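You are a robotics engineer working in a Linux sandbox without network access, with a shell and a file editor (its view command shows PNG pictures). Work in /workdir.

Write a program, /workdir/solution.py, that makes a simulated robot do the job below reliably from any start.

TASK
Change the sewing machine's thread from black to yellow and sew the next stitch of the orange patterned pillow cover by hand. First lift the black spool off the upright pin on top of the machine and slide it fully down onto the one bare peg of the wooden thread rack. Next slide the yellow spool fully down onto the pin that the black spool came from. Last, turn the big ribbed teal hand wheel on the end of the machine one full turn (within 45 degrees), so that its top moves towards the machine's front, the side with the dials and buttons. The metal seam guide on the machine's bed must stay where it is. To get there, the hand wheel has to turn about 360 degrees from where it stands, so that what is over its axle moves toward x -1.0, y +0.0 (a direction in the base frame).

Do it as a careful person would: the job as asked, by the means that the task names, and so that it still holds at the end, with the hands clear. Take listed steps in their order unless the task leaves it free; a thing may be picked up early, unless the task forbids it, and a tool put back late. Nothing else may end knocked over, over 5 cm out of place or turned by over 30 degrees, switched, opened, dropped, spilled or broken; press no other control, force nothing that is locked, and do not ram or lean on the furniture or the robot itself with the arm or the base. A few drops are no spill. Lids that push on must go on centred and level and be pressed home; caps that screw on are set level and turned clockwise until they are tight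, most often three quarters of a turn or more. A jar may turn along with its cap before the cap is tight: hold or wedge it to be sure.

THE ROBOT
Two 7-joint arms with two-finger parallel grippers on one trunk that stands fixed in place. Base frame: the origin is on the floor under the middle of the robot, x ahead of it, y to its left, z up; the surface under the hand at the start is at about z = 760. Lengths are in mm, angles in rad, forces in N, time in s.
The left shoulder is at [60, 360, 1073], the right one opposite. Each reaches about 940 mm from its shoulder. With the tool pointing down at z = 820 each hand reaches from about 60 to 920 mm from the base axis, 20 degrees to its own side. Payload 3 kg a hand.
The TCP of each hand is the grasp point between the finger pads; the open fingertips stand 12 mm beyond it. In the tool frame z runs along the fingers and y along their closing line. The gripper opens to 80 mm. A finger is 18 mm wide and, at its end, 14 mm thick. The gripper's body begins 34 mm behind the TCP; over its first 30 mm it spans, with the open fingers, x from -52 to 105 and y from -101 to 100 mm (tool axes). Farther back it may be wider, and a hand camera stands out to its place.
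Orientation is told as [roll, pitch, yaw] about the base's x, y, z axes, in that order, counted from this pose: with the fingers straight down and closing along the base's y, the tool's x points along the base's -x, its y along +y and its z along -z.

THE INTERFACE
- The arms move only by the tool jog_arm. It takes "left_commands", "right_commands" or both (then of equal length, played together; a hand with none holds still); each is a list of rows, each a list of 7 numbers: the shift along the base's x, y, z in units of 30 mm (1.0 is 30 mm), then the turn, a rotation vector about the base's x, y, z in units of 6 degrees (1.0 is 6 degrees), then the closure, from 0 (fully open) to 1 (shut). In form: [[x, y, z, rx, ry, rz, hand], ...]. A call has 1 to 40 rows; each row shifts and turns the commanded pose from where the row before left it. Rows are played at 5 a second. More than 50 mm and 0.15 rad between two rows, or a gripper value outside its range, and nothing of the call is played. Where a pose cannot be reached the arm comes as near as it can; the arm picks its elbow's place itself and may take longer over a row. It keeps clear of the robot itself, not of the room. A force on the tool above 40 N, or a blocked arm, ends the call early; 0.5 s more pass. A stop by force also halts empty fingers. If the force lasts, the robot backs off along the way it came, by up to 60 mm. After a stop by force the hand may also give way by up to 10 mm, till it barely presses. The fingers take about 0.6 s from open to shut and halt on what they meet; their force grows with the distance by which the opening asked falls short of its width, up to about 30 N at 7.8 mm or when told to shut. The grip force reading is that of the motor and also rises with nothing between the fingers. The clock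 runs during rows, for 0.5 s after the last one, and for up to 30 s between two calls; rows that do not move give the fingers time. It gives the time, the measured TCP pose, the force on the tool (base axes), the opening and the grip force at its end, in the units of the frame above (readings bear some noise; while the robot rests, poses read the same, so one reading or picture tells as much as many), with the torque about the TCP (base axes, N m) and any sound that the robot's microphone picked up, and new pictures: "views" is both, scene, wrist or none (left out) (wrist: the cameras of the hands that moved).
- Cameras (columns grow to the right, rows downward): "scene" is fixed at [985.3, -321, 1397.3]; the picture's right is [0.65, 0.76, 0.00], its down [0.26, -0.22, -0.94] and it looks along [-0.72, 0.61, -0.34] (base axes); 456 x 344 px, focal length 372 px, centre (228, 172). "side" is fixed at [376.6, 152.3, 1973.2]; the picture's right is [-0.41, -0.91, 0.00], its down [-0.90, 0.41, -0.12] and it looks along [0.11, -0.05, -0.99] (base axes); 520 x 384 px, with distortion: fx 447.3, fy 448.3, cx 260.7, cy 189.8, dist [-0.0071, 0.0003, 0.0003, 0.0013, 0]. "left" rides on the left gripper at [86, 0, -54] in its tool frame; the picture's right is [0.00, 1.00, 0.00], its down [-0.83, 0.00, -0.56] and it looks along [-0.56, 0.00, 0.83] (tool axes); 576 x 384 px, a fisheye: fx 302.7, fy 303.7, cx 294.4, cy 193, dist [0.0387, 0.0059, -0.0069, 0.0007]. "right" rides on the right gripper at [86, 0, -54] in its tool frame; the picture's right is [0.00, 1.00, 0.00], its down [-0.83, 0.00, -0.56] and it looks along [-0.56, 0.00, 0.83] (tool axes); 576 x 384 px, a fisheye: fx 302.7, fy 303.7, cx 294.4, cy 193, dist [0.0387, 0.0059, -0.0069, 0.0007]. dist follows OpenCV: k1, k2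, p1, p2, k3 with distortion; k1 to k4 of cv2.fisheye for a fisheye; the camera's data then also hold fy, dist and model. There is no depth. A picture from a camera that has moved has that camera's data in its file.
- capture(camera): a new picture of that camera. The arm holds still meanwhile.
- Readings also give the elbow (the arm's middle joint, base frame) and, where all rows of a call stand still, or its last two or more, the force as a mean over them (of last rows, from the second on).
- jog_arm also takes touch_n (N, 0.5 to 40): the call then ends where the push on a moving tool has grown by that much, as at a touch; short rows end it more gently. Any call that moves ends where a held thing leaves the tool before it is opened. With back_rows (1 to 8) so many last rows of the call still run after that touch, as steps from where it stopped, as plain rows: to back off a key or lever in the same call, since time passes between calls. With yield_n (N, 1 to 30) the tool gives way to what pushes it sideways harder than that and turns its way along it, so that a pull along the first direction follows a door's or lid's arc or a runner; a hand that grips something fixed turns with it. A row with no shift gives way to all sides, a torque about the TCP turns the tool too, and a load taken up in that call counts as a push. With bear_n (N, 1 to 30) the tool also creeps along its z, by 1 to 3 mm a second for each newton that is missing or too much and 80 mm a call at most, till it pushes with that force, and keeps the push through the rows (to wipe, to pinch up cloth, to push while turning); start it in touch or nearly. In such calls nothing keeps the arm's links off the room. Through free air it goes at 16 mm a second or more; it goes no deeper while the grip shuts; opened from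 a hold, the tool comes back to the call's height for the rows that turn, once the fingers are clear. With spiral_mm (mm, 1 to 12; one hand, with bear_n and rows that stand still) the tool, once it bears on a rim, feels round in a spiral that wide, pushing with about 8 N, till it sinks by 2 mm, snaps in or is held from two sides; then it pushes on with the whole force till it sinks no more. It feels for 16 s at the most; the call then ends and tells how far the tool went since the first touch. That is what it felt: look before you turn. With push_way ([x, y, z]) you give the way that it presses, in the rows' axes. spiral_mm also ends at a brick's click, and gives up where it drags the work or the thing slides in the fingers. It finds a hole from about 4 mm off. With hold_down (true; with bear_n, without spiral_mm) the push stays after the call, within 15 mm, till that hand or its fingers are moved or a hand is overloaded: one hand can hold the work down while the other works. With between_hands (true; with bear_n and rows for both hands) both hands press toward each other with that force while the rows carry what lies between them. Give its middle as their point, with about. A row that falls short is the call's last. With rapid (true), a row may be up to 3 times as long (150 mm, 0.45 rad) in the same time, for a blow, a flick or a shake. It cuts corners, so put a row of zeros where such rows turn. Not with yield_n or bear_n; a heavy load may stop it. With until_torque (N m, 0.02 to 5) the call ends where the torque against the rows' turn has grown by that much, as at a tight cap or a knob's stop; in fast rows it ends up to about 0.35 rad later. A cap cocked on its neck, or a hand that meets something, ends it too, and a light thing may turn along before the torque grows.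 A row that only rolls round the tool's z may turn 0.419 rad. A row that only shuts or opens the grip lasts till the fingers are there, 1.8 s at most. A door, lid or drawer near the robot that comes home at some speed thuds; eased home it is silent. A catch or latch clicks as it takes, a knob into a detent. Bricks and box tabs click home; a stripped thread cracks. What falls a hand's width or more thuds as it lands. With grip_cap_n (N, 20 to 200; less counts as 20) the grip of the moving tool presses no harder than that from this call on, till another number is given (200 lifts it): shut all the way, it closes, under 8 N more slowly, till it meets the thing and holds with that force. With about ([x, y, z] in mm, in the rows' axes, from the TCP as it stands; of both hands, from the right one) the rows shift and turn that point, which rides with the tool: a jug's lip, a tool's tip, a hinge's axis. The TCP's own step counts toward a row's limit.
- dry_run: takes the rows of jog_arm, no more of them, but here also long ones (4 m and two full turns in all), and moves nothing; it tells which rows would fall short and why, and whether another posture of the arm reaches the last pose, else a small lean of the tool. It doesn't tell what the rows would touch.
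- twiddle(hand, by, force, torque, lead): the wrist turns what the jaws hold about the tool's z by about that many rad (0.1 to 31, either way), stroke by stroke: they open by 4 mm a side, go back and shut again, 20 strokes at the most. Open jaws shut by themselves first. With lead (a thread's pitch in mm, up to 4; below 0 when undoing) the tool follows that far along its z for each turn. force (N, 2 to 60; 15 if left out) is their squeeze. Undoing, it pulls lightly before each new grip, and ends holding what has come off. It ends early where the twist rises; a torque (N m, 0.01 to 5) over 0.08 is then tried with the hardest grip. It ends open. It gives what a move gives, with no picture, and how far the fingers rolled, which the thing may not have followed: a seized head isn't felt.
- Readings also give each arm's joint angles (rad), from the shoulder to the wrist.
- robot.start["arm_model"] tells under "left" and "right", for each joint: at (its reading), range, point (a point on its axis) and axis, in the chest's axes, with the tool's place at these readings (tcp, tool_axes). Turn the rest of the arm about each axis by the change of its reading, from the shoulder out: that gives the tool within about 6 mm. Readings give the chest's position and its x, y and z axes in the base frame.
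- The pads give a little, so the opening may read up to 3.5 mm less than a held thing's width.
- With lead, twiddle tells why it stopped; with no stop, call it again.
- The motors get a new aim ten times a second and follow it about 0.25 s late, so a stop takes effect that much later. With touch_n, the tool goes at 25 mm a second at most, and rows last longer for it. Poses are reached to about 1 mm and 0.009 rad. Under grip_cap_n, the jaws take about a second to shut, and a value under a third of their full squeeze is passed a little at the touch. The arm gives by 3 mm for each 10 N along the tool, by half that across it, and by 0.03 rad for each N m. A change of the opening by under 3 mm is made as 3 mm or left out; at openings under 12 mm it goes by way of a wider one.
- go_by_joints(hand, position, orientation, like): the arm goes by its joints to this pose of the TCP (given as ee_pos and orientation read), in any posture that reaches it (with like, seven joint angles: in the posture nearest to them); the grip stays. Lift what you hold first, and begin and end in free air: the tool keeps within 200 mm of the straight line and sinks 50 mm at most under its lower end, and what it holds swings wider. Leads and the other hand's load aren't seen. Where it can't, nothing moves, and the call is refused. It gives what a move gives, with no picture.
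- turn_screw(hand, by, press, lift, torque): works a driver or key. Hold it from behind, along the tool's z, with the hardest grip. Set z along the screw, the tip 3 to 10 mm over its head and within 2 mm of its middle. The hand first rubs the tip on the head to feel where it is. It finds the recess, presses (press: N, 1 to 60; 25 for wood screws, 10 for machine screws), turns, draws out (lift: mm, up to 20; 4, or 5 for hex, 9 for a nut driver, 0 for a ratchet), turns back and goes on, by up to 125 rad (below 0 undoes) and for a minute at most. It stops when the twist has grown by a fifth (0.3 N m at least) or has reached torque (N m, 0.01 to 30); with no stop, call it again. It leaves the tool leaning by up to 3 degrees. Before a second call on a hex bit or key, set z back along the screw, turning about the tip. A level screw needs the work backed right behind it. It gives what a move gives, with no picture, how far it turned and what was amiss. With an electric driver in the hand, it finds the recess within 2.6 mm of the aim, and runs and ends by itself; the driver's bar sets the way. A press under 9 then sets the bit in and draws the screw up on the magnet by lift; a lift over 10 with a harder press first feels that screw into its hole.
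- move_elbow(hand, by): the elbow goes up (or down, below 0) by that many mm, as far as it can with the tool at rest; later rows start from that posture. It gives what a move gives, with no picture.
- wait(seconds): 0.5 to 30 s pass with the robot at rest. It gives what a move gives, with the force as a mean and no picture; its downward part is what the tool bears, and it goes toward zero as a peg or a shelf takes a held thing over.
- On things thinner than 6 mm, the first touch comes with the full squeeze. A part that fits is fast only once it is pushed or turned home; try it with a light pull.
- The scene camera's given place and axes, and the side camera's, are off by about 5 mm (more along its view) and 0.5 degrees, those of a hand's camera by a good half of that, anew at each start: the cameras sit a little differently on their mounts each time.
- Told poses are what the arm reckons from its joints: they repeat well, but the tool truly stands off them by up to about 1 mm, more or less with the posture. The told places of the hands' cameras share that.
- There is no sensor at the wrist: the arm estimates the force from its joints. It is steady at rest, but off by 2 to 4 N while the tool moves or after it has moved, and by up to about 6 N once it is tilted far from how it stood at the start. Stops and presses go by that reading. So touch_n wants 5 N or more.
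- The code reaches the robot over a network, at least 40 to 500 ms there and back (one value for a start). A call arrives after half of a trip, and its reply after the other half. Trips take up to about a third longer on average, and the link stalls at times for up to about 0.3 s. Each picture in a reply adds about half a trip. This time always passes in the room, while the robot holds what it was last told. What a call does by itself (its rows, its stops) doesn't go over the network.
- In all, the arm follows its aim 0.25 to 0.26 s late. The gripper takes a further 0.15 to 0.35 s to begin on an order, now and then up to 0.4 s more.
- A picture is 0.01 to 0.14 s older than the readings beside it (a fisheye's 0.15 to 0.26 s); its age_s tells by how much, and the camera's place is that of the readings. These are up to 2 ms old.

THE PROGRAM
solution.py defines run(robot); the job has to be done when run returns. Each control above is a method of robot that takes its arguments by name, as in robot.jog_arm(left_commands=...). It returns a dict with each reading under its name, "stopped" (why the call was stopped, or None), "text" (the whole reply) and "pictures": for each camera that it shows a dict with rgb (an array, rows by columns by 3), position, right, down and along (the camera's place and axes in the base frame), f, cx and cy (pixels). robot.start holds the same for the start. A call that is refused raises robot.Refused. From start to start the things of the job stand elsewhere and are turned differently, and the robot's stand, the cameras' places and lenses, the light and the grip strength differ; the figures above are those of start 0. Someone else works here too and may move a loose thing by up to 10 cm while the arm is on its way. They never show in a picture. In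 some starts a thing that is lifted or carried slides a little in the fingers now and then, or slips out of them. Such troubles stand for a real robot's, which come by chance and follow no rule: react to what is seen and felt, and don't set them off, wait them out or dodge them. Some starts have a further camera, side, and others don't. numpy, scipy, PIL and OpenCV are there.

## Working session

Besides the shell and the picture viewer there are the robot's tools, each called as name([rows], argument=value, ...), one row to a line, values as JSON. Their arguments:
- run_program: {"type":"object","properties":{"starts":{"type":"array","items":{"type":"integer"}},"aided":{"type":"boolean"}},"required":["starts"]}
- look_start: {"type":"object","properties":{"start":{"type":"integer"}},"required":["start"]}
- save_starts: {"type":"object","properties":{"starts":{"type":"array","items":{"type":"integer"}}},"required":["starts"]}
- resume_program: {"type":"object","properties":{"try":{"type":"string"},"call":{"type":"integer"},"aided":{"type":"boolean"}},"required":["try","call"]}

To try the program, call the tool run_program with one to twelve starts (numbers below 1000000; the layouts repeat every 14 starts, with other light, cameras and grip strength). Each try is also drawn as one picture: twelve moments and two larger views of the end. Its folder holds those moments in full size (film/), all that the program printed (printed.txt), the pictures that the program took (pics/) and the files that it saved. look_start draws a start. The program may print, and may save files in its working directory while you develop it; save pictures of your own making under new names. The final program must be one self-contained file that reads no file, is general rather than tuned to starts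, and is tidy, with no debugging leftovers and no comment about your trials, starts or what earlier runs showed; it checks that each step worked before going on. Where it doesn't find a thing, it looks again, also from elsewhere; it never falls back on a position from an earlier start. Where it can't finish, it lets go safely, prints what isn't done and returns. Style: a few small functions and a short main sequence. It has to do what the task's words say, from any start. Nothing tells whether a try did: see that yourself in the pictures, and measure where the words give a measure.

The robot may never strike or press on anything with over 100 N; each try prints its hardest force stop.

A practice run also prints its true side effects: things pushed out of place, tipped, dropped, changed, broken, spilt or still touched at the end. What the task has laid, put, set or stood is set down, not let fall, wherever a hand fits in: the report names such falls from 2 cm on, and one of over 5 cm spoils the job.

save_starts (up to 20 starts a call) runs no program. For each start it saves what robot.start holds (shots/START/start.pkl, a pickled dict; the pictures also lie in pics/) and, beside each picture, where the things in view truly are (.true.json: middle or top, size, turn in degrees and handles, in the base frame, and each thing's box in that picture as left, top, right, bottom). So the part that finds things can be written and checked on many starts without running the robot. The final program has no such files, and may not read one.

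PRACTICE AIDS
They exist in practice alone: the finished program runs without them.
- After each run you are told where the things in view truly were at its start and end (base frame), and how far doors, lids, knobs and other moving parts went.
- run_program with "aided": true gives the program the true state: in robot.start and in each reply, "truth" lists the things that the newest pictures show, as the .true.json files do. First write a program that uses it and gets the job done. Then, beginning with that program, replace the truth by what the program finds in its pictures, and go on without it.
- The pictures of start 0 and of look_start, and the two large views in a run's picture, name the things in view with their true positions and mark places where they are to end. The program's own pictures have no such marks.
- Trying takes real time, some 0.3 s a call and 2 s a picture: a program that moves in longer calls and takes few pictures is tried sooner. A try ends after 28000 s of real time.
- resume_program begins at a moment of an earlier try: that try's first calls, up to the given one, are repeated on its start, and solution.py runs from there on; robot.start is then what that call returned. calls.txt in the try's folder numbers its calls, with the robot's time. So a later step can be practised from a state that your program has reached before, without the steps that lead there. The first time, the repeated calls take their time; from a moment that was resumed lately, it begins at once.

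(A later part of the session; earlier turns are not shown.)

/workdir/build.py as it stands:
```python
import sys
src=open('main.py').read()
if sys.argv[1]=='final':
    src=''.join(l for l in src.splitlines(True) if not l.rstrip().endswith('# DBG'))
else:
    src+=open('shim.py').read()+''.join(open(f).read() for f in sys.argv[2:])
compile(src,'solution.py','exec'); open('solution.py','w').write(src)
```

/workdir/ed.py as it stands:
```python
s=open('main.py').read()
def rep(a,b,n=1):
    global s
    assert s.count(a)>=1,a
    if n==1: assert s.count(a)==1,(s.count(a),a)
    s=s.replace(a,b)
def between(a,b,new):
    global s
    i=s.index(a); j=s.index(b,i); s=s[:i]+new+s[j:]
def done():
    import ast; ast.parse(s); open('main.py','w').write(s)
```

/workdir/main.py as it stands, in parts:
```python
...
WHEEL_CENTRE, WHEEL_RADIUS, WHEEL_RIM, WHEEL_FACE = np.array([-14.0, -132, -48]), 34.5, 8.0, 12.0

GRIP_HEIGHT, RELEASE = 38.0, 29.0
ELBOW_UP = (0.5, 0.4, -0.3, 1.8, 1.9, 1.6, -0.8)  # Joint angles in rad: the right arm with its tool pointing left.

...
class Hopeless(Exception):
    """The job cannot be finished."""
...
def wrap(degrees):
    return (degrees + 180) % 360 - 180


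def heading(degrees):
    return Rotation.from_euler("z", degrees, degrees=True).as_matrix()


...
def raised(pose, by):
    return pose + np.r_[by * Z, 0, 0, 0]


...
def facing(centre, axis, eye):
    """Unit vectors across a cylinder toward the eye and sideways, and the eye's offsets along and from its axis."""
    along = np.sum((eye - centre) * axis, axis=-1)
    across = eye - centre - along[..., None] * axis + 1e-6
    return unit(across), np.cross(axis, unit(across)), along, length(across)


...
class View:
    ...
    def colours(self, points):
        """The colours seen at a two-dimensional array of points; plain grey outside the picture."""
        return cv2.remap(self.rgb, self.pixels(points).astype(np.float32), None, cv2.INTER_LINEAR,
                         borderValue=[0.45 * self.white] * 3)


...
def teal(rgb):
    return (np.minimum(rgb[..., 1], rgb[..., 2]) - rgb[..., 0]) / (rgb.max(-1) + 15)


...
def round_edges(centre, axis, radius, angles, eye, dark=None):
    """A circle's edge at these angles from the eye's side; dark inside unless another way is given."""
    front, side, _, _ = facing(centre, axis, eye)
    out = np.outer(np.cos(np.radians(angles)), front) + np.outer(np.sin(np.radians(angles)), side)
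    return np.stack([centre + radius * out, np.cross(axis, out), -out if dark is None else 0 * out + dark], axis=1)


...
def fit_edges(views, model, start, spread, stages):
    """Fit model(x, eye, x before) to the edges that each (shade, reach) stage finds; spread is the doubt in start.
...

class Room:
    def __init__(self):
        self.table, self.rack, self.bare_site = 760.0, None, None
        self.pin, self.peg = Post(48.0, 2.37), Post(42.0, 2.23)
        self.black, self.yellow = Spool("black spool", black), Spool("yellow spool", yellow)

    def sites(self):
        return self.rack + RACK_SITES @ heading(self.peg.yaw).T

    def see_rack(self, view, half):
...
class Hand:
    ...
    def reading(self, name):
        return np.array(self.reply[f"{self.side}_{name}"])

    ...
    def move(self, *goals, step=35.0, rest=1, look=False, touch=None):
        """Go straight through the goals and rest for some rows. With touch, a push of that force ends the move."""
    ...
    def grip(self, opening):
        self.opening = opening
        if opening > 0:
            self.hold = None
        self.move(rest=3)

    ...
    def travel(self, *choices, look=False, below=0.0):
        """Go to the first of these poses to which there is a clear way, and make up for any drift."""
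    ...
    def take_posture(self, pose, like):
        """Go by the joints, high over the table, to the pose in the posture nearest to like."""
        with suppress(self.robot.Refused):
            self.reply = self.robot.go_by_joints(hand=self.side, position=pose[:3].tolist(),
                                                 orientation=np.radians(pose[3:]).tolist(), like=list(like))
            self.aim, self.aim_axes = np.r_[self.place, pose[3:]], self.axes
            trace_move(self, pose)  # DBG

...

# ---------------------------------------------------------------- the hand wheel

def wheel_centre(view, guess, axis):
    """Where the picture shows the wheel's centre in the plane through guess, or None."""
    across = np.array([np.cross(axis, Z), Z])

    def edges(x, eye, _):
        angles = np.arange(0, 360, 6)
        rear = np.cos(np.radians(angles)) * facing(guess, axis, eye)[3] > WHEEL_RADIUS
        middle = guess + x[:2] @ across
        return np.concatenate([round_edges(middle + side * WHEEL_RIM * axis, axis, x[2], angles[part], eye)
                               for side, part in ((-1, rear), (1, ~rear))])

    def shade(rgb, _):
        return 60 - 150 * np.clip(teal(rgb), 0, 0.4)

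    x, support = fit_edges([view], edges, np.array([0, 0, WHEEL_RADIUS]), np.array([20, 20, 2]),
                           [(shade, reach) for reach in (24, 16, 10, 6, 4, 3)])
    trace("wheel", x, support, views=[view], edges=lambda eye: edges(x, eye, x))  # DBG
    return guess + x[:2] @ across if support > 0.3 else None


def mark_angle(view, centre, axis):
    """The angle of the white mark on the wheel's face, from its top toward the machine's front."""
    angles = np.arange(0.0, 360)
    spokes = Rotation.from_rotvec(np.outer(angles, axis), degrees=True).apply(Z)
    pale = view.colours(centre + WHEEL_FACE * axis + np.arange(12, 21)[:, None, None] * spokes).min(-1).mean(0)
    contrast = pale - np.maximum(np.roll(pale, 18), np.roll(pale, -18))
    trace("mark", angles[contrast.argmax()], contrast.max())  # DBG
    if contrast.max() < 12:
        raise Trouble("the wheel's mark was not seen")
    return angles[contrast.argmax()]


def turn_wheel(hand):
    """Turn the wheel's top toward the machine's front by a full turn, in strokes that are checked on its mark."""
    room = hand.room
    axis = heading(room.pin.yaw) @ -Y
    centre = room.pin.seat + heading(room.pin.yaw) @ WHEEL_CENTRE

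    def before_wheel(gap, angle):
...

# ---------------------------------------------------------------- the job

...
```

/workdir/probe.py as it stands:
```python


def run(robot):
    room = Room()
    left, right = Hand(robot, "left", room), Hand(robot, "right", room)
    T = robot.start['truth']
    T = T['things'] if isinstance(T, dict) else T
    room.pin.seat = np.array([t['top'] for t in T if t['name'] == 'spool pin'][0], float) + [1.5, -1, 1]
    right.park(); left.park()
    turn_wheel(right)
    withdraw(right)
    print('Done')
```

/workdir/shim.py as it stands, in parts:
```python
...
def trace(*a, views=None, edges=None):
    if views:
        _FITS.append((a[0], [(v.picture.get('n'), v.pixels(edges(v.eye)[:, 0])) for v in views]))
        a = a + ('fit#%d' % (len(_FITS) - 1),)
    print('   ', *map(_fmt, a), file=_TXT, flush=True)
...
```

```bash
cd /workdir; cp main.py main_v8.py; python - <<'EOF'
s=open('main.py').read()
a=s.index('# ---------------------------------------------------------------- the hand wheel')
b=s.index('# ---------------------------------------------------------------- the job')
new='''# ---------------------------------------------------------------- the hand wheel

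def before_wheel(wheel, gap, angle):
    """The tool pose on the wheel's axle, that far from its centre and rolled forward by that angle."""
    return np.r_[wheel.centre + gap * wheel.axis, 90, 90 - angle, wheel.yaw]


def wheel_centre(view, wheel):
    """Where the picture shows the wheel's centre, or None."""
    axis, across = wheel.axis, np.array([np.cross(wheel.axis, Z), Z])

    def edges(x, eye, _):
        angles = np.arange(0, 360, 6)
        rear = np.cos(np.radians(angles)) * facing(wheel.centre, axis, eye)[3] > WHEEL_RADIUS
        middle = wheel.centre + x[:2] @ across
        return np.concatenate([round_edges(middle + side * WHEEL_RIM * axis, axis, x[2], angles[part], eye)
                               for side, part in ((-1, rear), (1, ~rear))])

    def shade(rgb, _):
        return 60 - 150 * np.clip(teal(rgb), 0, 0.4)

    x, support = fit_edges([view], edges, np.array([0, 0, WHEEL_RADIUS]), np.array([20, 20, 2]),
                           [(shade, reach) for reach in (24, 16, 10, 6, 4, 3)])
    trace("wheel", x, support, views=[view], edges=lambda eye: edges(x, eye, x))  # DBG
    return wheel.centre + x[:2] @ across if support > 0.3 else None


def find_wheel(hand):
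    """Measure the wheel from opposite sides of its axle, so that the camera's mounting error cancels."""
    wheel = Wheel(hand.room.pin)
    hand.take_posture(raised(before_wheel(wheel, 250, 90), 160), ELBOW_UP)
    for gap in WHEEL_VIEW_GAPS:
        hand.travel(before_wheel(wheel, gap, 90))
        seen = [wheel_centre(hand.move(before_wheel(wheel, gap, angle), look=True), wheel) for angle in (180, 0)]
        if all(point is not None for point in seen):
            wheel.centre, wheel.seen_at = np.mean(seen, axis=0), seen[1]
            return wheel
    raise Hopeless("the hand wheel was not found")


def mark_angle(hand, wheel):
    """The angle of the white mark on the wheel's face, from its top toward the machine's front."""
    spokes = Rotation.from_rotvec(np.outer(range(360), wheel.axis), degrees=True).apply(Z)
    face = wheel.seen_at + WHEEL_FACE * wheel.axis + np.arange(12, 21)[:, None, None] * spokes
    for gap in WHEEL_VIEW_GAPS:
        pale = hand.move(before_wheel(wheel, gap, 0), look=True).colours(face).min(-1).mean(0)
        contrast = pale - np.maximum(np.roll(pale, 18), np.roll(pale, -18))
        trace("mark", contrast.argmax(), contrast.max())  # DBG
        if contrast.max() > 12:
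            return contrast.argmax()
    raise Hopeless("the wheel's mark was not seen")


def stroke(hand, wheel, angle):
    """Grip the wheel's rim, roll by that angle, let go and back off. Returns how far the hand rolled."""
    try:
        hand.move(before_wheel(wheel, 35, 0))
        hand.move(before_wheel(wheel, 7, 0), step=6)
        hand.grip(0)
        if hand.reading("grip_width") > 1.7 * WHEEL_RADIUS:
            hand.move(before_wheel(wheel, 7, angle))
    except Trouble as trouble:
        print(f"Trying again: {trouble}.")
    finally:
        rolled = 90 - hand.aim[4]
        hand.grip(80)
        hand.move(before_wheel(wheel, 35, rolled), step=8)
    return rolled


def turn_wheel(hand):
    """Turn the wheel's top toward the machine's front by a full turn, in strokes that are checked on its mark."""
    hand.grip(80)
    wheel = find_wheel(hand)
    mark, turned = mark_angle(hand, wheel), 0.0
    for _ in range(8):
        rolled = stroke(hand, wheel, min(360 - turned, 185))
        before, mark = mark, mark_angle(hand, wheel)
        turned += rolled / 2 + wrap(mark - before - rolled / 2)
        trace("turned", turned)  # DBG
        if abs(turned - 360) < 15:
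            return
    raise Hopeless(f"the wheel turned by {turned:.0f} degrees")


'''
s=s[:a]+new+s[b:]
open('main.py','w').write(s)
exec(open('ed.py').read())
rep('''GRIP_HEIGHT, RELEASE = 38.0, 29.0
''','''GRIP_HEIGHT, RELEASE, WHEEL_VIEW_GAPS = 38.0, 29.0, (90, 130, 170)
''')
rep('''class Room:
    def __init__(self):''','''class Wheel:
    """The hand wheel; seen_at is where the right hand's camera, which is not calibrated, shows its centre."""

    def __init__(self, pin):
        self.yaw, self.axis = pin.yaw, heading(pin.yaw) @ -Y
        self.centre = self.seen_at = pin.seat + heading(pin.yaw) @ WHEEL_CENTRE


class Room:
    def __init__(self):''')
done()
EOF
awk 'length>120' main.py; python build.py dev probe.py; python - <<'EOF'
import ast,re
s=''.join(l for l in open('/workdir/main.py').read().splitlines(True) if not l.rstrip().endswith('# DBG'))
t=ast.parse(s)
names=[n.id for n in ast.walk(t) if isinstance(n,ast.Name)]+[n.attr for n in ast.walk(t) if isinstance(n,ast.Attribute)]
loads=[n.id for n in ast.walk(t) if isinstance(n,ast.Name) and isinstance(n.ctx,ast.Load)]+[n.attr for n in ast.walk(t) if isinstance(n,ast.Attribute) and isinstance(n.ctx,ast.Load)]
defs=[n.name for n in ast.walk(t) if isinstance(n,(ast.FunctionDef,ast.ClassDef))]+[a.asname or a.name for n in ast.walk(t) if isinstance(n,(ast.Import,ast.ImportFrom)) for a in n.names]
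print('unused',sorted(set(defs+names)-set(loads)))
for f in ast.walk(t):
    if isinstance(f,ast.FunctionDef):
        st={n.id for n in ast.walk(f) if isinstance(n,ast.Name) and isinstance(n.ctx,ast.Store)}|{a.arg for a in f.args.args}
        ld={n.id for n in ast.walk(f) if isinstance(n,ast.Name) and isinstance(n.ctx,ast.Load)}
        if st-ld-{'_','self'}: print(f.name,st-ld)
import builtins
known=set(defs)|{n.id for n in ast.walk(t) if isinstance(n,ast.Name) and isinstance(n.ctx,ast.Store)}|{a.arg for n in ast.walk(t) if isinstance(n,ast.arguments) for a in n.args+n.kwonlyargs+([n.vararg] if n.vararg else [])}|set(dir(builtins))|{n.name for n in ast.walk(t) if isinstance(n,ast.ExceptHandler)}
print('unknown',{n.id for n in ast.walk(t) if isinstance(n,ast.Name)}-known)
EOF
```

```text
unused ['_', '__init__', 'run']
unknown set()
```

run_program(starts=[31,33], aided=true)

```text
start 31: the program ran to its end; ended at 84 s after 31 calls; force stops 0; side effects: none; picture: runs/017_start31/film.png
truly, at the start (base frame, mm): thread spool middle [722.0, 322.0, 1082.0], turned -90.0 degrees; middle front peg of the thread rack top [406.0, 50.0, 773.0], turned -90.0 degrees; thread spool middle [530.0, 295.0, 788.0], turned -80.0 degrees; spool pin top [722.0, 322.0, 1054.0], turned -90.0 degrees; hand wheel middle [708.0, 190.0, 1006.0], turned to 0.0 degrees (shut 0.0, open 360.0); magnetic seam guide middle [708.0, 476.0, 846.0], turned -90.0 degrees; winder spindle middle [692.0, 254.0, 1062.0], turned to -0.0 degrees (shut 0.0, open 360.0); carrying handle middle [735.0, 415.0, 1060.0], turned to -0.0 degrees (shut 0.0, open 90.0); stitch pattern dial middle [651.0, 260.0, 1008.0], turned to -60.0 degrees (shut -60.0, open 60.0); speed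 slider middle [654.0, 402.0, 982.0], slid to 0.0 (shut 0.0, open 48.0); reverse button middle [658.0, 446.0, 981.0], slid to -0.0 (shut 0.0, open 4.0); sew button middle [658.0, 476.0, 981.0], slid to -0.0 (shut 0.0, open 4.0); thread tension dial middle [651.0, 545.0, 1008.0], turned to 0.0 degrees (shut -80.0, open 80.0); stitch length dial middle [652.0, 260.0, 916.0], turned to -30.0 degrees (shut -90.0, open 90.0); sewing machine middle [683.0, 389.0, 931.0], turned -90.0 degrees; presser foot lever middle [769.0, 510.0, 957.0], turned to -0.0 degrees (shut 0.0, open 70.0)
truly, at the end (base frame, mm): thread spool middle [722.0, 322.0, 1082.0], turned -90.0 degrees; middle front peg of the thread rack top [406.0, 50.0, 773.0], turned -90.0 degrees; thread spool middle [530.0, 295.0, 788.0], turned -80.0 degrees; spool pin top [722.0, 322.0, 1054.0], turned -90.0 degrees; hand wheel middle [708.0, 190.0, 1006.0], turned to 355.1 degrees (shut 0.0, open 360.0); magnetic seam guide middle [708.0, 476.0, 846.0], turned -90.0 degrees; thread tension dial middle [651.0, 545.0, 1008.0], turned to 0.0 degrees (shut -80.0, open 80.0)
truly, parts that move: hand wheel turns from 0 (shut) to 360 (open) degrees: 0 at the start, 0 to 355.1 on the way, 355.1 at the end; winder spindle turns from 0 (shut) to 360 (open) degrees: -0 at the start, -0 to -0 on the way, 0 at the end; carrying handle turns from 0 (shut) to 90 (open) degrees: -0 at the start, -0 to -0 on the way, -0 at the end; stitch pattern dial turns from -60 (shut) to 60 (open) degrees: -60 at the start, -60 to -60 on the way, -60 at the end; speed slider slides from 0 (shut) to 48 (open) mm: 0 at the start, 0 to 0 on the way, 0 at the end; reverse button slides from 0 (shut) to 4 (open) mm: -0 at the start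, -0 to -0 on the way, -0 at the end; sew button slides from 0 (shut) to 4 (open) mm: -0 at the start, -0 to -0 on the way, -0 at the end; thread tension dial turns from -80 (shut) to 80 (open) degrees: 0 at the start, 0 to 0 on the way, 0 at the end
Done

start 33: the program ran to its end; ended at 76 s after 31 calls; force stops 0; side effects: none; picture: runs/017_start33/film.png
truly, at the start (base frame, mm): thread spool middle [622.0, 272.0, 1082.0], turned -90.0 degrees; middle front peg of the thread rack top [306.0, 0.0, 773.0], turned -90.0 degrees; thread spool middle [442.0, 228.0, 788.0], turned 70.0 degrees; spool pin top [622.0, 272.0, 1054.0], turned -90.0 degrees; hand wheel middle [608.0, 140.0, 1006.0], turned to 0.0 degrees (shut 0.0, open 360.0); magnetic seam guide middle [608.0, 426.0, 846.0], turned -90.0 degrees; winder spindle middle [592.0, 204.0, 1062.0], turned to -0.0 degrees (shut 0.0, open 360.0); carrying handle middle [635.0, 365.0, 1060.0], turned to -0.0 degrees (shut 0.0, open 90.0); stitch pattern dial middle [551.0, 210.0, 1008.0], turned to -60.0 degrees (shut -60.0, open 60.0); speed slider middle [554.0, 352.0, 982.0], slid to 0.0 (shut 0.0, open 48.0); reverse button middle [558.0, 396.0, 981.0], slid to -0.0 (shut 0.0, open 4.0); thread tension dial middle [551.0, 495.0, 1008.0], turned to 0.0 degrees (shut -80.0, open 80.0); sew button middle [558.0, 426.0, 981.0], slid to -0.0 (shut 0.0, open 4.0)
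truly, at the end (base frame, mm): thread spool middle [622.0, 272.0, 1082.0], turned -90.0 degrees; middle front peg of the thread rack top [306.0, 0.0, 773.0], turned -90.0 degrees; thread spool middle [442.0, 228.0, 788.0], turned 70.0 degrees; spool pin top [622.0, 272.0, 1054.0], turned -90.0 degrees; hand wheel middle [608.0, 140.0, 1006.0], turned to 359.1 degrees (shut 0.0, open 360.0); magnetic seam guide middle [608.0, 426.0, 846.0], turned -90.0 degrees; thread tension dial middle [551.0, 495.0, 1008.0], turned to -0.0 degrees (shut -80.0, open 80.0); sew button middle [558.0, 426.0, 981.0], slid to -0.0 (shut 0.0, open 4.0); reverse button middle [558.0, 396.0, 981.0], slid to -0.0 (shut 0.0, open 4.0); speed slider middle [554.0, 352.0, 982.0], slid to 0.0 (shut 0.0, open 48.0)
truly, parts that move: hand wheel turns from 0 (shut) to 360 (open) degrees: 0 at the start, 0 to 359.1 on the way, 359.1 at the end; winder spindle turns from 0 (shut) to 360 (open) degrees: -0 at the start, -0 to -0 on the way, -0 at the end; carrying handle turns from 0 (shut) to 90 (open) degrees: -0 at the start, -0 to -0 on the way, -0 at the end; stitch pattern dial turns from -60 (shut) to 60 (open) degrees: -60 at the start, -60 to -60 on the way, -60 at the end; speed slider slides from 0 (shut) to 48 (open) mm: 0 at the start, 0 to 0 on the way, 0 at the end; reverse button slides from 0 (shut) to 4 (open) mm: -0 at the start, -0 to -0 on the way, -0 at the end; thread tension dial turns from -80 (shut) to 80 (open) degrees: 0 at the start, 0 to 0 on the way, -0 at the end; sew button slides from 0 (shut) to 4 (open) mm: -0 at the start, -0 to -0 on the way, -0 at the end
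Done
```

```bash
cd /workdir; cp main.py main_v9.py; python build.py final; grep -n "trace\|DBG\|pickle\|open(" solution.py; wc -l solution.py; md5sum solution.py
```

```text
1110 solution.py
d53a85648d134714ba677231a2ce0a70  solution.py
```

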